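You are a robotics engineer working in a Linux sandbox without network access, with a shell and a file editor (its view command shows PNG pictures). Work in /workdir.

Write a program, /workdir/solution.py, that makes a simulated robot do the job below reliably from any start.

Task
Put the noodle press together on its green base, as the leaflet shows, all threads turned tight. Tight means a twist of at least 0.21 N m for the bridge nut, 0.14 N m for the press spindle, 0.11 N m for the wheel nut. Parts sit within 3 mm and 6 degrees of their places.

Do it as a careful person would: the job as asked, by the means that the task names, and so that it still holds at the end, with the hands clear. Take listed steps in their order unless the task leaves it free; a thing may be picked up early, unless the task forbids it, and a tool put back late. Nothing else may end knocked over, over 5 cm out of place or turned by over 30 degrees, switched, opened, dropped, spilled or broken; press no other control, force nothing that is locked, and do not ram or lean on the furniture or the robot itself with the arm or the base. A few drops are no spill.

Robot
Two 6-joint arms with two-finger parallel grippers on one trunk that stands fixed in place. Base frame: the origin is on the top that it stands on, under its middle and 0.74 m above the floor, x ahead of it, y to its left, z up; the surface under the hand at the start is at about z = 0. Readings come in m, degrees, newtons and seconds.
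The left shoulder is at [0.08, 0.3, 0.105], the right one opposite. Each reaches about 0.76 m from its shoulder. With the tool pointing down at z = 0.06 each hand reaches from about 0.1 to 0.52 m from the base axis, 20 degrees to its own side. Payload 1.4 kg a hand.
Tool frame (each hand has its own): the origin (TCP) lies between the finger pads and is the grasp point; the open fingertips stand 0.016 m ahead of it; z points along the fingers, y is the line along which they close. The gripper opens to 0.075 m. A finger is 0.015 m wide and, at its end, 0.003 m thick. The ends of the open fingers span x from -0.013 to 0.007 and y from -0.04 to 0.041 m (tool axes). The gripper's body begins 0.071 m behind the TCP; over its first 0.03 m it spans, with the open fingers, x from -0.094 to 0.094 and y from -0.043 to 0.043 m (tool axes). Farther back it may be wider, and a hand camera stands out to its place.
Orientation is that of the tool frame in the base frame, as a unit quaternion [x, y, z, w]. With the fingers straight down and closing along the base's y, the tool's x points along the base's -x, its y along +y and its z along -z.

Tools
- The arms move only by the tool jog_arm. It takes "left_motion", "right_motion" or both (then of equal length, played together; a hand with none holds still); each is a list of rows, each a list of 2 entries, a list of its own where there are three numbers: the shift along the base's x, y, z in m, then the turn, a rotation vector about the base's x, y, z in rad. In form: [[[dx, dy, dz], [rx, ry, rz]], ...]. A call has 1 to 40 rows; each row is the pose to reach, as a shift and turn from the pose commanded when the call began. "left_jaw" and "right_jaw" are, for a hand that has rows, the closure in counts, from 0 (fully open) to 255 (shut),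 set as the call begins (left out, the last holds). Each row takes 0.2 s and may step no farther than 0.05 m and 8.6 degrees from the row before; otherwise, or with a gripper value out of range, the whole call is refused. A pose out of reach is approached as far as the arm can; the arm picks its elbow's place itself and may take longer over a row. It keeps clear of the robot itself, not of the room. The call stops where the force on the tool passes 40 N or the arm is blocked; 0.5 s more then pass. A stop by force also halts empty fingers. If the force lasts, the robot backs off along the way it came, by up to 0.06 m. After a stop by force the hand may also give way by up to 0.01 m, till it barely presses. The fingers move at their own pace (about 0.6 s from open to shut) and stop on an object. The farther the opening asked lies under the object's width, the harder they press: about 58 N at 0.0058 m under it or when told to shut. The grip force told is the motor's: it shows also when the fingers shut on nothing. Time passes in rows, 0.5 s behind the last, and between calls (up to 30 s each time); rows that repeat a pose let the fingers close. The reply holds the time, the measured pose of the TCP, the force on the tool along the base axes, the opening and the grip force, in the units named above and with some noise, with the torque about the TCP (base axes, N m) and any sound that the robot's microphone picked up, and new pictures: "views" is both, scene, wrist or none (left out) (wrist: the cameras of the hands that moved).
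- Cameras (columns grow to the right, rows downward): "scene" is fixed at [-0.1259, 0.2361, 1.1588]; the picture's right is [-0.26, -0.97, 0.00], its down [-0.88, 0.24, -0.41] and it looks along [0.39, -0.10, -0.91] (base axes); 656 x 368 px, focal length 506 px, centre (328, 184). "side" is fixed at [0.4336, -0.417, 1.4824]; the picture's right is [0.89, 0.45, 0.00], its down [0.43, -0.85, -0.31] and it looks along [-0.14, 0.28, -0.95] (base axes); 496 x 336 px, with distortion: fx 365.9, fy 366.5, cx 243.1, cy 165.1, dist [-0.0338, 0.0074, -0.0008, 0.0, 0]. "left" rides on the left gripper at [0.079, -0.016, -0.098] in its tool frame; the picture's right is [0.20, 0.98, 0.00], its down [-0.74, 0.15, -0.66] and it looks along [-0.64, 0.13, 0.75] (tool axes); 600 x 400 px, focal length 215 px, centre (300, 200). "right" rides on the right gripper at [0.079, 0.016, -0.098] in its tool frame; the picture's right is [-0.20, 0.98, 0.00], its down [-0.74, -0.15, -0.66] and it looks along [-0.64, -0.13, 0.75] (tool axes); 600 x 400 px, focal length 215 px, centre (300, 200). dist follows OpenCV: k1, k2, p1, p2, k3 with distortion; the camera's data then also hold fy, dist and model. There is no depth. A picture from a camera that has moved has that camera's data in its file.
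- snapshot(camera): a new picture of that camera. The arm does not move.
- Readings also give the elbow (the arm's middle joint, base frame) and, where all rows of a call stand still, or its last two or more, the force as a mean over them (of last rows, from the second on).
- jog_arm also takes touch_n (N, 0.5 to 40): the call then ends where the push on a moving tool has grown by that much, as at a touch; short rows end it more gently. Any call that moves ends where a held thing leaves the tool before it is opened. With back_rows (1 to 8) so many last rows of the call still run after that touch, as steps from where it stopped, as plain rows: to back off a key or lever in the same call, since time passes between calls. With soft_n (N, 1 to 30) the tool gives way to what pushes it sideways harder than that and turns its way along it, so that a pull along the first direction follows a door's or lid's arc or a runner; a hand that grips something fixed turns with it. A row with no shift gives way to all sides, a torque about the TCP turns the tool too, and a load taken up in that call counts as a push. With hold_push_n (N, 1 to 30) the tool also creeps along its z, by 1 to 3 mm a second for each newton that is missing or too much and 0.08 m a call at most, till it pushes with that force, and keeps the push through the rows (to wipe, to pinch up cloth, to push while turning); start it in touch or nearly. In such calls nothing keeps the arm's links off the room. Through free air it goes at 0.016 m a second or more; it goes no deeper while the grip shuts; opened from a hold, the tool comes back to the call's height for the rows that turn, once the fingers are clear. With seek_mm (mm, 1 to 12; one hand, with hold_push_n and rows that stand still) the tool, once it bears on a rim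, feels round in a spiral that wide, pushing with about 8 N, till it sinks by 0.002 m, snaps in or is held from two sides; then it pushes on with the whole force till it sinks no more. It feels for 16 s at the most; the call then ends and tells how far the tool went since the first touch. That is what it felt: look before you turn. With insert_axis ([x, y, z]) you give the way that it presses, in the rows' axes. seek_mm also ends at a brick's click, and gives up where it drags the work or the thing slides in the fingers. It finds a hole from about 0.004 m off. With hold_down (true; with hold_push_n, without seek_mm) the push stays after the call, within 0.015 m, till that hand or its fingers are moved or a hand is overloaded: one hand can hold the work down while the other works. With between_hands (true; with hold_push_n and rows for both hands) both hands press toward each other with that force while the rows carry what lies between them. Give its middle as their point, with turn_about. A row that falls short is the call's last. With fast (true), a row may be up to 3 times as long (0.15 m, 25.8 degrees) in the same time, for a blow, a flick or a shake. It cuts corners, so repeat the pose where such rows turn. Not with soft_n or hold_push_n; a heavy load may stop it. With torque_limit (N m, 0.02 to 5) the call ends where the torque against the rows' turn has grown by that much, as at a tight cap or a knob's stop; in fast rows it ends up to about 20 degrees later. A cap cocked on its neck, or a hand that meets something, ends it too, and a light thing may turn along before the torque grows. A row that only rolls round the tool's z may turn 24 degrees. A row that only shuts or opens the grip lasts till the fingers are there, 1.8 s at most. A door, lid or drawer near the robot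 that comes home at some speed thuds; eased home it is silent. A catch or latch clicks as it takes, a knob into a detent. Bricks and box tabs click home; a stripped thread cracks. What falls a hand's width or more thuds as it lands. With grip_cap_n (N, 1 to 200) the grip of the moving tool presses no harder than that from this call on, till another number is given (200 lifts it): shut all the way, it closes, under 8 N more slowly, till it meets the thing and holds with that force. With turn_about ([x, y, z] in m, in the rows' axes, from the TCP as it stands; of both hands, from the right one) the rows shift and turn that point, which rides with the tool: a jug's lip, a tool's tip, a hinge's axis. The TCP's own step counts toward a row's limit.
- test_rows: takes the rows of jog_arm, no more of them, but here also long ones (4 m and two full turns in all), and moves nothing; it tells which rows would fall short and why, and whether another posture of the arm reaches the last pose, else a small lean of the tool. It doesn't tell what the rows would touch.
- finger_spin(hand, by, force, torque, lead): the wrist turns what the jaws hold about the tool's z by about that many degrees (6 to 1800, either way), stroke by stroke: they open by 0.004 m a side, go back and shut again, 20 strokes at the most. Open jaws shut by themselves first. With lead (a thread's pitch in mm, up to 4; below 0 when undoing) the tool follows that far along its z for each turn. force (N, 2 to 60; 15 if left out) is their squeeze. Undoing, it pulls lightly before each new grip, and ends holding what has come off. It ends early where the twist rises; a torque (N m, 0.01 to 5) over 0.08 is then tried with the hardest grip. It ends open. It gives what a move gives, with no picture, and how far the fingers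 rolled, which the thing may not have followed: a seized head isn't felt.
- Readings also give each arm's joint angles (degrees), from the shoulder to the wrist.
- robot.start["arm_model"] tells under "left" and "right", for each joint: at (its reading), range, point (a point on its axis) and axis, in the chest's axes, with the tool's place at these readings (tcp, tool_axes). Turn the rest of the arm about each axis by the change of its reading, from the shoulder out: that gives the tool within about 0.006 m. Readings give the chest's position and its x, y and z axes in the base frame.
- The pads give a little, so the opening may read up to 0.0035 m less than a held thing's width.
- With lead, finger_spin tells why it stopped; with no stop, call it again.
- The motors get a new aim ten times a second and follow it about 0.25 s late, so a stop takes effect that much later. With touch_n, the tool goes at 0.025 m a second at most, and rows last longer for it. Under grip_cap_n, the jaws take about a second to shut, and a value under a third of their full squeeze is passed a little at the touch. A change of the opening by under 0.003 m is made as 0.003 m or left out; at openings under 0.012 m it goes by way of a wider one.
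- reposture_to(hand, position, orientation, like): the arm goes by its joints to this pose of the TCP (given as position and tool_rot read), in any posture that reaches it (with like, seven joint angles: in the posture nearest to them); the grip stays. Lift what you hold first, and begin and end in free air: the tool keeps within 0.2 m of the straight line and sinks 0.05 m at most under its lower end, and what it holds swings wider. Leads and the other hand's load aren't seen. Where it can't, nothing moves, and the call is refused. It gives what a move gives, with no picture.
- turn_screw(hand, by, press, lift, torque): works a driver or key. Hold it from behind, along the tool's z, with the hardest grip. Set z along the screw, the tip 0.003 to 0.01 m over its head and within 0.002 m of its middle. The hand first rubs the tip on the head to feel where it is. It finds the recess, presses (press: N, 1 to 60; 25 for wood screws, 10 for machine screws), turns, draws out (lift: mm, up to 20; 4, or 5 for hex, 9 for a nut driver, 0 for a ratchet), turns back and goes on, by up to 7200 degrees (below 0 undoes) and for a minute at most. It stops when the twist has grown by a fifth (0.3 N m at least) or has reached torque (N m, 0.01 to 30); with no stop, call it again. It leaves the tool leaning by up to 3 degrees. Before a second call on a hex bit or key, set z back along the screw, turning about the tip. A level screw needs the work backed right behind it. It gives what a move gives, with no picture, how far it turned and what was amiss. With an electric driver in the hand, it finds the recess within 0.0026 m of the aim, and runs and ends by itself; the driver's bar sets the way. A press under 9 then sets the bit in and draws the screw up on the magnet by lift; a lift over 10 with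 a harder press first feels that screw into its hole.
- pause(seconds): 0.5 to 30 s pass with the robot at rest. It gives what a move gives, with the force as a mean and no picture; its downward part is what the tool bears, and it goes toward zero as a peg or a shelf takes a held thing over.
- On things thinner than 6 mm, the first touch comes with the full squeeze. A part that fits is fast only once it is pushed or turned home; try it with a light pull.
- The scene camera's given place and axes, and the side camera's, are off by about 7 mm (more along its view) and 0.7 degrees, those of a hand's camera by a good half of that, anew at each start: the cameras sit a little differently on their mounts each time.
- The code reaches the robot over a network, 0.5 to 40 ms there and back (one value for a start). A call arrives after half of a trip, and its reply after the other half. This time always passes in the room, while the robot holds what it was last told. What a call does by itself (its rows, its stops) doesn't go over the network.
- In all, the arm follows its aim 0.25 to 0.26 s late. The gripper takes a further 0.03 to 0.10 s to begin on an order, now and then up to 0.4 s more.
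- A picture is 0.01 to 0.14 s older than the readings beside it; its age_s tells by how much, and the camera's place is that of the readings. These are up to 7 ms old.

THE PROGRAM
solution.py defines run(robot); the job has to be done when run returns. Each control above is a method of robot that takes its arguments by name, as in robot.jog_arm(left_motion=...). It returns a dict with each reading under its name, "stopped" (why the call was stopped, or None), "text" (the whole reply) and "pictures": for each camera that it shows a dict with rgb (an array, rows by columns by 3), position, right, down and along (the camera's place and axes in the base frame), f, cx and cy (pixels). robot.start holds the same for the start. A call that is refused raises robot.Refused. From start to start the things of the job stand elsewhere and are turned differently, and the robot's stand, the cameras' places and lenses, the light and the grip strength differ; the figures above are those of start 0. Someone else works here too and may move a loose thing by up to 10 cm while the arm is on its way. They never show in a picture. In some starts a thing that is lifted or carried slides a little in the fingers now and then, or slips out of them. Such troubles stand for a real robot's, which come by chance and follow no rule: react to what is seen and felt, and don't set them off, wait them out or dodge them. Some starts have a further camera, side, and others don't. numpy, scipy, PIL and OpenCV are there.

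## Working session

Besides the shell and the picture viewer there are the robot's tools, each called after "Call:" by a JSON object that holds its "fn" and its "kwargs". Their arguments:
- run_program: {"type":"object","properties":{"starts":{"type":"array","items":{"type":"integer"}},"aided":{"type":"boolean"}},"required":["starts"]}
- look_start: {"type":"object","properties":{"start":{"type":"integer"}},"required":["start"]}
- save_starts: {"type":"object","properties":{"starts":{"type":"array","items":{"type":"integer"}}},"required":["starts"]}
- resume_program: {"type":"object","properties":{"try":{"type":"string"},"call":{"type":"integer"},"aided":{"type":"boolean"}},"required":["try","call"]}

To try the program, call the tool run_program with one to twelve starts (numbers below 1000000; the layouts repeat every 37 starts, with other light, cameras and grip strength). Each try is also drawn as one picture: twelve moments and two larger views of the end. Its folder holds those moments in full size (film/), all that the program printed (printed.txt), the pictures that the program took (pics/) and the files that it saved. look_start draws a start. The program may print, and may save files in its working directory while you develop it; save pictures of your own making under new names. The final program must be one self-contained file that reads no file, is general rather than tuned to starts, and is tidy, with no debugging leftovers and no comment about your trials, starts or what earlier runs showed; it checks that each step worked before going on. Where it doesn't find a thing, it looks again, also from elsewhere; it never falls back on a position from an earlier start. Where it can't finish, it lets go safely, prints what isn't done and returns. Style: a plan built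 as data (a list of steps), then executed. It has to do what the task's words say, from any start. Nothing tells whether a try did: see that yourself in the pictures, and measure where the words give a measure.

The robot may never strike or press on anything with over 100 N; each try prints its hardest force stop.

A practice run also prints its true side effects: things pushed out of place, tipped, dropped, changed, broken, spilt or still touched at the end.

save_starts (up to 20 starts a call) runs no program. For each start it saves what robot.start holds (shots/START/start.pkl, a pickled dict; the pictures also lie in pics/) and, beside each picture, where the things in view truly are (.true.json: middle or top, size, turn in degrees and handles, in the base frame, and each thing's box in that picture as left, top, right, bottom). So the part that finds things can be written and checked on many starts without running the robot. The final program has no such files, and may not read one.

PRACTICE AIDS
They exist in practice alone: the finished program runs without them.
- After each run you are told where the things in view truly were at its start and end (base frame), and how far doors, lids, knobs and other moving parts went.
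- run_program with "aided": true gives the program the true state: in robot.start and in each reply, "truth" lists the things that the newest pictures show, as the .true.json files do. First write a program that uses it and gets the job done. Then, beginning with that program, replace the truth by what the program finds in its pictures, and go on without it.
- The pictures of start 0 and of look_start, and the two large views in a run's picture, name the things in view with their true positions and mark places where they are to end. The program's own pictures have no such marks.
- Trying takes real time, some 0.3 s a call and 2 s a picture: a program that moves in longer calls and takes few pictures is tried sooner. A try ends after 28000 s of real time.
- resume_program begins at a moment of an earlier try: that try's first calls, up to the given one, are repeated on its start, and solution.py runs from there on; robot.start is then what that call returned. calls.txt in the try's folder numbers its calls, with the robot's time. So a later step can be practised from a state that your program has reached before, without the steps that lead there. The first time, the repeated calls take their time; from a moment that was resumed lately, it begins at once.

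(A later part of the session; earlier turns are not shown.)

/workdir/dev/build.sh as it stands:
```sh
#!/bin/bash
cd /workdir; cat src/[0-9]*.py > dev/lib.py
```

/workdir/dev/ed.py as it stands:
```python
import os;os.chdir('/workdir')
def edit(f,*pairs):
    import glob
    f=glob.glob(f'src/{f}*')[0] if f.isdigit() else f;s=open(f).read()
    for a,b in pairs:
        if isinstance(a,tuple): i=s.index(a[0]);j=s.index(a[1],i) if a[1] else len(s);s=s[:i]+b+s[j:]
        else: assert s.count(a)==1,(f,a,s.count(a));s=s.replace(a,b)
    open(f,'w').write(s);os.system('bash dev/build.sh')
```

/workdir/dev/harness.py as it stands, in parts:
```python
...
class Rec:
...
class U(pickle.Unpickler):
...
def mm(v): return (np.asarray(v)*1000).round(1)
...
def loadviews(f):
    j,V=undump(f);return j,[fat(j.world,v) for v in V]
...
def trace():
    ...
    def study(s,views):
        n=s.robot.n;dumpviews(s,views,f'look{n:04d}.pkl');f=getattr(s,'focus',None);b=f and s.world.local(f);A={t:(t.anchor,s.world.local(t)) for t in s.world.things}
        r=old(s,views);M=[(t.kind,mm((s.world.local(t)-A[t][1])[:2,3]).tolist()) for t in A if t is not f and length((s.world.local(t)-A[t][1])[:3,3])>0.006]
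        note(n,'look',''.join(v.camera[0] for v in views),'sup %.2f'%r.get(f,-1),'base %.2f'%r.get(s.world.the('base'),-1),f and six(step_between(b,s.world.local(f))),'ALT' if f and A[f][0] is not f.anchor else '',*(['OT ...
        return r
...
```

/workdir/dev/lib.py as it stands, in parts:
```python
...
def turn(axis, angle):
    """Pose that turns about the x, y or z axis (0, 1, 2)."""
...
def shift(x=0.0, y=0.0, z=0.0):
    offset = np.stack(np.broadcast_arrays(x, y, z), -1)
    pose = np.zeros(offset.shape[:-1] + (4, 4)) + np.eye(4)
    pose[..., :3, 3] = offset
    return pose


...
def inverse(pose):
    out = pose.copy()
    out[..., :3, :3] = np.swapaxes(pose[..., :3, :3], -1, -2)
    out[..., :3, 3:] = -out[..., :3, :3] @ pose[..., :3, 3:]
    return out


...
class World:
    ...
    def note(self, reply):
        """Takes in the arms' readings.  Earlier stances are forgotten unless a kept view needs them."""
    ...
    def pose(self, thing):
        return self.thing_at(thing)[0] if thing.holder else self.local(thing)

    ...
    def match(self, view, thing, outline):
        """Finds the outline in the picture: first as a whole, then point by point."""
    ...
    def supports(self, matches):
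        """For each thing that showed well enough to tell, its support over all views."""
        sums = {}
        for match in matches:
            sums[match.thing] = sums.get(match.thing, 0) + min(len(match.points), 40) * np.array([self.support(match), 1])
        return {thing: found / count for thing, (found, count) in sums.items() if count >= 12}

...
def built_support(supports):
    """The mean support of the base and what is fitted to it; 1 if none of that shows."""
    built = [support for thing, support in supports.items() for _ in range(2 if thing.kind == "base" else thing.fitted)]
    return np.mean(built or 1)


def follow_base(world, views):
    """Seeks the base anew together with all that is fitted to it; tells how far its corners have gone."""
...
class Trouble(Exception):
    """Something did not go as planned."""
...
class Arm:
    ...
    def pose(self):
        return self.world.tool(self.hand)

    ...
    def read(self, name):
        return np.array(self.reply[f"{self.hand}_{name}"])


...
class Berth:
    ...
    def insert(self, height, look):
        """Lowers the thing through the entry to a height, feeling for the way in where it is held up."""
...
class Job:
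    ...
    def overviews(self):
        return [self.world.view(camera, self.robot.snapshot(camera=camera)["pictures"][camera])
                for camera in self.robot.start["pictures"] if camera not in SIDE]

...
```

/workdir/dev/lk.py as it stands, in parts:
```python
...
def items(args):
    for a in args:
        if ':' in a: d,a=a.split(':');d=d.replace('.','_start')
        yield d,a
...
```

```bash
cd /workdir/dev; export OMP_NUM_THREADS=1; cat > /tmp/e.py <<'E'
from ed import edit
edit('40',(("    built = [support for thing, support in supports.items() for _","def follow_base"),'''    weights = [2 if thing.kind == "base" else int(thing.fitted) for thing in supports]
    return np.average(list(supports.values()), weights=weights) if any(weights) else 1.0


'''))
E
PYTHONPATH=. python /tmp/e.py; python t54.py 0 22 > /tmp/a0 & python t54.py 1 22 > /tmp/a1; wait; cat /tmp/a0 /tmp/a1 | sort -k8 -n | cut -c6-
```

```text
103/look0876 step 16 s0 0.81 | moved 4.8 -> 3.2 sup 0.82 med 0.81 | follow 0.2 err 2.9 sup 0.81 11
106/look0446 step 12 s0 0.86 | moved 5.8 -> 2.3 sup 0.87 med 0.69 | follow 0.7 err 1.1 sup 0.74 10
88/look0396 step 10 s0 0.86 | moved 6.8 -> 7.9 sup 0.19 med 0.23 | follow 6.4 err 1.8 sup 0.83 10
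98/look0539 step 13 s0 0.82 | moved 8.0 -> 6.4 sup 0.74 med 0.56 | follow 3.5 err 3.3 sup 0.79 8
88/look0563 step 13 s0 0.75 | moved 10.3 -> 10.4 sup 0.49 med 0.36 | follow 10.1 err 1.0 sup 0.71 8
106/look0356 step 9 s0 0.79 | moved 12.5 -> 12.5 sup 0.02 med 0.11 | follow 13.2 err 0.5 sup 0.75 8
106/look0731 step 13 s0 0.78 | moved 12.5 -> 12.4 sup 0.29 med 0.16 | follow 12.3 err 1.4 sup 0.74 10
51/look0315 step 7 s0 0.84 | moved 12.9 -> 13.3 sup 0.22 med 0.10 | follow 14.2 err 0.5 sup 0.86 8
68/look0302 step 6 s0 0.84 | moved 14.5 -> 14.6 sup 0.30 med 0.24 | follow 19.0 err 4.7 sup 0.86 7
70/look0403 step 10 s0 0.94 | moved 14.5 -> 14.4 sup 0.95 med 0.50 | follow 13.9 err 0.5 sup 0.93 4
103/look0314 step 7 s0 0.78 | moved 14.7 -> 12.5 sup 0.45 med 0.30 | follow 11.4 err 0.7 sup 0.82 7
76/look0432 step 10 s0 0.75 | moved 14.7 -> 14.6 sup 0.28 med 0.51 | follow 12.8 err 1.9 sup 0.78 8
110/look0316 step 7 s0 0.8 | moved 15.0 -> 16.0 sup 0.38 med 0.28 | follow 14.7 err 1.5 sup 0.82 8
76/look0495 step 12 s0 0.78 | moved 15.0 -> 15.0 sup 0.07 med 0.04 | follow 15.1 err 0.2 sup 0.75 9
88/look0337 step 8 s0 0.83 | moved 15.1 -> 14.4 sup 0.60 med 0.35 | follow 13.0 err 1.3 sup 0.79 8
75/look0384 step 9 s0 0.91 | moved 15.7 -> 15.5 sup 0.42 med 0.41 | follow 14.8 err 1.9 sup 0.85 8
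95/look0448 step 12 s0 0.93 | moved 15.7 -> 15.3 sup 0.74 med 0.35 | follow 15.1 err 0.9 sup 0.81 8
95/look0262 step 6 s0 0.77 | moved 16.8 -> 15.6 sup 0.61 med 0.48 | follow 12.7 err 3.1 sup 0.78 6
95/look0149 step 3 s0 0.85 | moved 16.9 -> 17.1 sup 0.58 med 0.58 | follow 16.5 err 1.0 sup 0.88 3
95/look0307 step 7 s0 0.65 | moved 17.4 -> 15.4 sup 0.54 med 0.40 | follow 13.5 err 2.5 sup 0.68 6
95/look0790 step 15 s0 0.51 | moved 17.8 -> 17.7 sup -1.00 med 0.28 | follow 16.4 err 1.7 sup 0.71 11
106/look0535 step 13 s0 0.0 | moved 18.2 -> 18.2 sup 0.00 med 0.00 | follow 0.0 err 18.2 sup 0.00 2
110/look0201 step 4 s0 0.85 | moved 19.2 -> 18.3 sup 0.35 med 0.35 | follow 18.0 err 0.8 sup 0.91 3
103/look0946 step 16 s0 0.83 | moved 19.6 -> 19.6 sup 0.00 med 0.13 | follow 19.0 err 1.5 sup 0.83 11
95/look0670 step 14 s0 0.49 | moved 19.7 -> 19.2 sup 0.25 med 0.25 | follow 6.8 err 11.9 sup 0.50 3
110/look0213 step 4 s0 0.91 | moved 22.0 -> 22.0 sup 0.17 med 0.31 | follow 21.5 err 2.1 sup 0.94 4
98/look0256 step 6 s0 0.77 | moved 22.8 -> 21.7 sup 0.45 med 0.34 | follow 17.8 err 3.1 sup 0.84 7
106/look0434 step 12 s0 0.63 | moved 23.5 -> 22.9 sup 0.21 med 0.14 | follow 22.2 err 1.2 sup 0.74 7
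68/look0286 step 5 s0 0.78 | moved 23.8 -> 23.0 sup 0.45 med 0.50 | follow 21.8 err 4.0 sup 0.77 6
88/look0183 step 4 s0 0.84 | moved 23.8 -> 23.6 sup 0.49 med 0.66 | follow 22.9 err 0.8 sup 0.93 4
70/look0151 step 2 s0 0.83 | moved 24.0 -> 25.1 sup 0.53 med 0.38 | follow 23.4 err 4.7 sup 0.65 4
103/look0448 step 11 s0 0.82 | moved 24.2 -> 24.1 sup 0.05 med 0.05 | follow 24.1 err 0.2 sup 0.84 9
70/look0311 step 7 s0 0.8 | moved 26.0 -> 25.8 sup 0.33 med 0.37 | follow 24.2 err 11.4 sup 0.74 8
70/look0545 step 13 s0 0.91 | moved 26.1 -> 24.9 sup 0.55 med 0.38 | follow 25.1 err 0.6 sup 0.87 6
82/look0123 step 1 s0 0.82 | moved 26.2 -> 26.7 sup 0.21 med 0.35 | follow 26.5 err 0.4 sup 0.85 4
75/look0818 step 15 s0 0.89 | moved 26.6 -> 26.6 sup 0.19 med 0.27 | follow 26.3 err 0.6 sup 0.90 10
76/look0763 step 14 s0 0.73 | moved 27.3 -> 27.4 sup -1.00 med 0.23 | follow 26.6 err 0.8 sup 0.76 10
103/look0286 step 6 s0 0.76 | moved 28.1 -> 29.1 sup 0.31 med 0.31 | follow 29.1 err 0.6 sup 0.80 7
103/look0058 step 0 s0 0.77 | moved 28.3 -> 28.3 sup 0.16 med 0.16 | follow 28.4 err 0.2 sup 0.81 4
88/look0278 step 6 s0 0.76 | moved 28.8 -> 28.8 sup 0.38 med 0.43 | follow 24.2 err 8.5 sup 0.78 7
68/look0600 step 7 s0 0.86 | moved 29.6 -> 29.7 sup 0.32 med 0.35 | follow 28.5 err 1.1 sup 0.84 8
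75/look0434 step 11 s0 0.63 | moved 30.1 -> 30.0 sup 0.27 med 0.33 | follow 26.7 err 4.0 sup 0.76 6
95/look0806 step 15 s0 0.5 | moved 30.6 -> 28.9 sup -1.00 med 0.31 | follow 29.2 err 1.6 sup 0.73 9
110/look0333 step 8 s0 0.79 | moved 30.7 -> 30.8 sup 0.35 med 0.19 | follow 30.1 err 0.8 sup 0.80 7
```

```bash
cd /workdir/dev; export OMP_NUM_THREADS=1; cat > t55.py <<'E'
from harness import *
import glob,re
rnd=np.random.default_rng(0);C=[]
for f in sorted(glob.glob('/workdir/runs/03[69]_start*/notes.txt')):
    for l in open(f):
        if l.startswith('STEP'): st=int(l.split()[1])
        m=re.match(r'(\d+) look (%s) sup \S+ base (\S+)'%sys.argv[1],l)
        if m and float(m[3])<.6: C.append((f[:-9]+'look%04d.pkl'%int(m[1]),st,float(m[3])))
n=k=0;t0=time.time()
for i in rnd.permutation(len(C)):
    f,st,s0=C[i];j,V=loadviews(f);w=j.world;S=j.study(V);n+=1
    if built_support(S)<0.2+0.2*len(V):
        k+=1;r=follow_base(w,V)
        if r>0.001: print(f[14:-4],'step',st,'%.2f'%built_support(S),'follow %.1f'%(r*1e3),'%.2f'%built_support(j.study(V)),{t.kind:round(s,2) for t,s in S.items() if t.fitted or t.kind=='base'},flush=True)
    if time.time()-t0>200: break
print(sys.argv[1],len(C),n,k)
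E
python t55.py lr > /tmp/a0 & python t55.py 'l|r' > /tmp/a1; wait; cat /tmp/a0 /tmp/a1 | sed 's/np.float64//g' | cut -c1-220
```

```text
039_start81/look0372 step 3 0.32 follow 5.0 0.60 {'base': (0.32)}
036_start95/look0683 step 14 0.25 follow 16.2 0.57 {'base': (0.11), 'press bridge': (0.54)}
lr 254 254 28
039_start74/look0488 step 9 0.39 follow 3.9 0.51 {'base': (0.39)}
036_start106/look0052 step 0 0.33 follow 17.5 0.74 {'base': (0.33)}
l|r 1060 1060 13
```

```bash
cd /workdir/dev; export OMP_NUM_THREADS=1; cat > /tmp/e.py <<'E'
from ed import edit
edit('40',("max(support + 0.12, 0.5), before","max(support + 0.18, 0.62), before"))
edit('70',(("        if built_support(supports) < 0.2","            raise Trouble(\"the base has"),'''        doubtful = built_support(supports) < 0.3 * len(arms)
        if doubtful and follow_base(self.world, self.views + self.overviews()) > 0.006:
'''))
E
PYTHONPATH=. python /tmp/e.py; cd ..; cat >> dev/exp.py <<'E'
def shoved(n):
  @guarded
  def run(robot):
    trace();del lib.PLAN[n:];rnd=np.random.default_rng(int(os.getcwd().split('start')[-1]));old=Job.fit
    def fit(s,step,thing,attempt):
        w=s.world;b=w.the('base');true=w.pose(b)
        if attempt==0 and rnd.random()<.6:
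            size=rnd.uniform(8,20)*MM;a=rnd.uniform(0,6.3)
            M=true@shift(-.082)@turn(2,rnd.choice([-1,1])*size/.164)@shift(.082)@inverse(true) if rnd.random()<.6 else shift(size*np.cos(a),size*np.sin(a))
            for t in w.things:
                if t is b or t.fitted: t.anchor=M@t.anchor
            note('SHOVED',mm(size))
        old(s,step,thing,attempt)
    Job.fit=fit;lib.run(Rec(robot));note('END')
  return run
E
cat > solution.py <<'E'
import sys; sys.path.insert(0,'/workdir/dev')
from exp import *
run = shoved(7)
E
```

```text
(no output)
```

Call:
{"fn": "run_program", "kwargs": {"starts": [120,108], "aided": true}}

```text
start 120: the program ran to its end; ended at 512 s after 299 calls; force stops 0; side effects: none; picture: runs/046_start120/film.png
truly, at the start (base frame, m): drip pan middle [0.205, 0.116, 0.009], turned 153.0 degrees; noodle sieve middle [0.222, 0.314, 0.013], turned -69.0 degrees; barrel yoke middle [0.374, 0.292, 0.008], turned 94.0 degrees; noodle die middle [0.607, -0.348, 0.007], turned -127.0 degrees; dough barrel middle [0.238, -0.413, 0.03], turned 127.0 degrees; wooden plunger middle [0.345, -0.157, 0.04], turned 156.0 degrees; thrust pad middle [0.194, -0.184, 0.009], turned 30.0 degrees; press bridge middle [0.498, 0.379, 0.012], turned -97.0 degrees; short pillar middle [0.484, 0.016, 0.028], turned 180.0 degrees; tall pillar middle [0.466, -0.182, 0.05], turned -88.0 degrees; short pillar middle [0.167, -0.046, 0.028], turned -61.0 degrees; tall pillar middle [0.516, -0.207, 0.05], turned -84.0 degrees; hand wheel middle [0.337, 0.51, 0.006], turned -111.0 degrees; bridge nut middle [0.577, -0.177, 0.01], turned 55.0 degrees; bridge nut middle [0.242, -0.2, 0.01], turned 152.0 degrees; press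 spindle middle [0.318, -0.254, 0.013], turned 151.0 degrees
truly, at the end (base frame, m): drip pan middle [0.361, 0.001, 0.027], turned 129.0 degrees; noodle sieve middle [0.362, 0.0, 0.034], turned -80.0 degrees; barrel yoke middle [0.36, 0.0, 0.081], turned 90.0 degrees; noodle die middle [0.361, 0.001, 0.09], turned -99.0 degrees; dough barrel middle [0.362, 0.0, 0.116], turned -112.0 degrees; wooden plunger middle [0.345, -0.157, 0.04], turned 156.0 degrees; thrust pad middle [0.194, -0.184, 0.009], turned 30.0 degrees; press bridge middle [0.498, 0.379, 0.012], turned -97.0 degrees; short pillar middle [0.361, 0.082, 0.046], turned -140.0 degrees; tall pillar middle [0.466, -0.182, 0.05], turned -88.0 degrees; short pillar middle [0.361, -0.082, 0.046], turned -38.0 degrees; tall pillar middle [0.516, -0.207, 0.05], turned -84.0 degrees; hand wheel middle [0.337, 0.51, 0.006], turned -111.0 degrees; bridge nut middle [0.577, -0.177, 0.01], turned 55.0 degrees; bridge nut middle [0.242, -0.2, 0.01], turned 152.0 degrees; press spindle middle [0.318, -0.254, 0.013], turned 151.0 degrees

start 108: the program ran to its end; ended at 578 s after 305 calls; force stops 0; side effects: none; picture: runs/046_start108/film.png
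truly, at the start (base frame, m): drip pan middle [0.197, 0.046, 0.009], turned -97.0 degrees; noodle sieve middle [0.267, 0.283, 0.013], turned 85.0 degrees; barrel yoke middle [0.399, 0.211, 0.008], turned 89.0 degrees; noodle die middle [0.291, -0.227, 0.007], turned -154.0 degrees; dough barrel middle [0.534, -0.519, 0.03], turned 56.0 degrees; wooden plunger middle [0.179, -0.295, 0.04], turned 178.0 degrees; thrust pad middle [0.387, -0.565, 0.009], turned -101.0 degrees; press bridge middle [0.557, 0.299, 0.012], turned 168.0 degrees; short pillar middle [0.226, -0.509, 0.028], turned 148.0 degrees; tall pillar middle [0.514, -0.2, 0.05], turned -107.0 degrees; short pillar middle [0.443, -0.237, 0.028], turned 7.0 degrees; tall pillar middle [0.329, -0.354, 0.05], turned -124.0 degrees; hand wheel middle [0.542, 0.463, 0.006], turned 31.0 degrees; bridge nut middle [0.394, -0.387, 0.01], turned 23.0 degrees; bridge nut middle [0.238, -0.1, 0.01], turned -78.0 degrees; press spindle middle [0.498, -0.32, 0.013], turned 166.0 degrees
truly, at the end (base frame, m): drip pan middle [0.359, -0.049, 0.027], turned -123.0 degrees; noodle sieve middle [0.36, -0.05, 0.034], turned -26.0 degrees; barrel yoke middle [0.36, -0.051, 0.081], turned 90.0 degrees; noodle die middle [0.36, -0.05, 0.09], turned -155.0 degrees; dough barrel middle [0.36, -0.05, 0.116], turned 85.0 degrees; wooden plunger middle [0.179, -0.295, 0.04], turned 178.0 degrees; thrust pad middle [0.387, -0.565, 0.009], turned -101.0 degrees; press bridge middle [0.557, 0.299, 0.012], turned 168.0 degrees; short pillar middle [0.36, -0.133, 0.046], turned -101.0 degrees; tall pillar middle [0.514, -0.2, 0.05], turned -107.0 degrees; short pillar middle [0.36, 0.033, 0.046], turned 26.0 degrees; tall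 pillar middle [0.329, -0.354, 0.05], turned -124.0 degrees; hand wheel middle [0.542, 0.463, 0.006], turned 31.0 degrees; bridge nut middle [0.394, -0.387, 0.01], turned 23.0 degrees; bridge nut middle [0.238, -0.1, 0.01], turned -78.0 degrees; press spindle middle [0.498, -0.32, 0.013], turned 166.0 degrees
```

```bash
cd /workdir; for s in 120 108; do grep "SHOVED\|BASE\|TROUBLE\|PLACED\|FEL\|Error\|inserted" runs/046_start$s/notes.txt | cut -c1-130; echo; done
```

```text
60 inserted [0.2 1.1 1.8] 0 [1.1, 1.5, 8.4] 0.02 1.6 58.3
PLACED drip pan [-0.6  0.7  0.4] [([0.36, 0.001, 0.027], 0, [0.018, 0.035], 129.0)]
SHOVED 11.0
96 inserted [-0.5 -0.6 -0.8] 0 [-0.4, -0.2, 0.5] 0.03 1.8 58.1
PLACED noodle sieve [-2.1  0.6 -0.5] [([0.362, 0.0, 0.034], 0, [0.021, 0.047], -80.0)]
SHOVED 12.5
BASE SOUGHT 23.5 [ 0.36  -0.001]
TROUBLE short pillar: the base has shifted
138 inserted [ 0.5 -0.5  0.9] 0 [0.3, 0.1, 1.8] 0.0 22.0 57.6
PLACED short pillar [ 0.3  0.4 -0.2] [([0.361, 0.082, 0.046], 0, [0.018, 0.073], -140.0)]
SHOVED 13.7
171 inserted [ 0.6 -0.7  0.3] 0 [-0.5, 0.3, -0.2] -0.03 22.6 58.5
BASE SOUGHT 5.4 [ 0.357 -0.   ]
PLACED short pillar [ 0.5  0.1 -0.1] [([0.361, 0.082, 0.046], 0, [0.018, 0.073], -140.0), ([0.361, -0.082, 0.046], 0, [0.018, 0.07
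SHOVED 12.3
BASE SOUGHT 17.2 [ 0.36  -0.001]
TROUBLE barrel yoke: the base has shifted
209 inserted [0.2 0.4 0.7] 0 [-0.3, 0.3, -0.1] 0.01 66.0 57.9
PLACED barrel yoke [0.5 0.2 0.2] [([0.36, 0.0, 0.081], 0, [0.073, 0.089], 90.0)]
250 inserted [0.7 1.4 1.5] 0 [-0.3, 0.0, 3.3] 0.02 53.6 57.9
PLACED noodle die [-1.1  0.2  0.7] [([0.359, 0.0, 0.09], 0, [0.083, 0.097], -98.0)]
SHOVED 10.0
286 inserted [0.5 1.1 0.9] 0 [0.9, 1.5, 2.2] -0.01 51.0 57.9
PLACED dough barrel [-1.2  0.4  0.8] [([0.362, 0.0, 0.116], 0, [0.086, 0.146], -112.0)]

58 inserted [-1.3  1.3  2.2] 1 [2.5, 2.1, 5.9] -0.03 2.6 51.3
PLACED drip pan [-1.2  1.9  0.6] [([0.359, -0.049, 0.027], 0, [0.018, 0.035], -124.0)]
100 FELT [5.1] [1.3 5.2 5.1] 0 [1.0, -1.7, 1.2] -0.01 2.0 51.2
105 inserted [0.9 0.9 1.9] 1 [0.7, 0.9, 7.0] -0.03 2.0 50.8
PLACED noodle sieve [-0.7 -0.2  0.1] [([0.36, -0.05, 0.034], 0, [0.021, 0.047], -26.0)]
SHOVED 12.2
BASE SOUGHT 14.8 [ 0.36  -0.049]
TROUBLE short pillar: the base has shifted
147 inserted [-0.8 -0.1 -0.2] 0 [-2.7, -3.1, 4.5] -0.01 22.8 51.3
PLACED short pillar [-0.6  0.2 -0.1] [([0.36, 0.033, 0.046], 0, [0.018, 0.073], 26.0)]
178 inserted [ 0.4 -0.3 -0.1] 0 [0.3, -0.1, 1.2] 0.01 22.8 50.9
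PLACED short pillar [-0.3 -0.6  0.1] [([0.36, -0.133, 0.046], 0, [0.018, 0.073], -101.0), ([0.36, 0.033, 0.046], 0, [0.018, 0.073]
SHOVED 15.4
BASE SOUGHT 17.8 [ 0.36  -0.049]
TROUBLE barrel yoke: the base has shifted
212 inserted [-0.2  0.   0.8] 0 [0.5, -0.3, -0.9] 0.0 66.7 50.2
PLACED barrel yoke [-0.2 -0.7  0.8] [([0.361, -0.051, 0.081], 0, [0.073, 0.089], 90.0)]
SHOVED 9.5
BASE SOUGHT 9.0 [ 0.361 -0.049]
TROUBLE noodle die: the base has shifted
255 inserted [ 1.6 -0.1  1.5] 0 [-1.1, 0.7, 5.2] 0.01 53.8 51.1
PLACED noodle die [-0.4 -0.2  1.4] [([0.36, -0.05, 0.09], 0, [0.083, 0.097], -155.0)]
SHOVED 16.5
BASE SOUGHT 20.6 [ 0.36  -0.049]
TROUBLE dough barrel: the base has shifted
296 inserted [0.2 0.  0.8] 0 [0.7, 1.7, -1.6] 0.0 51.5 50.7
PLACED dough barrel [-0.1  0.1  0.3] [([0.36, -0.05, 0.116], 0, [0.086, 0.146], 85.0)]
```

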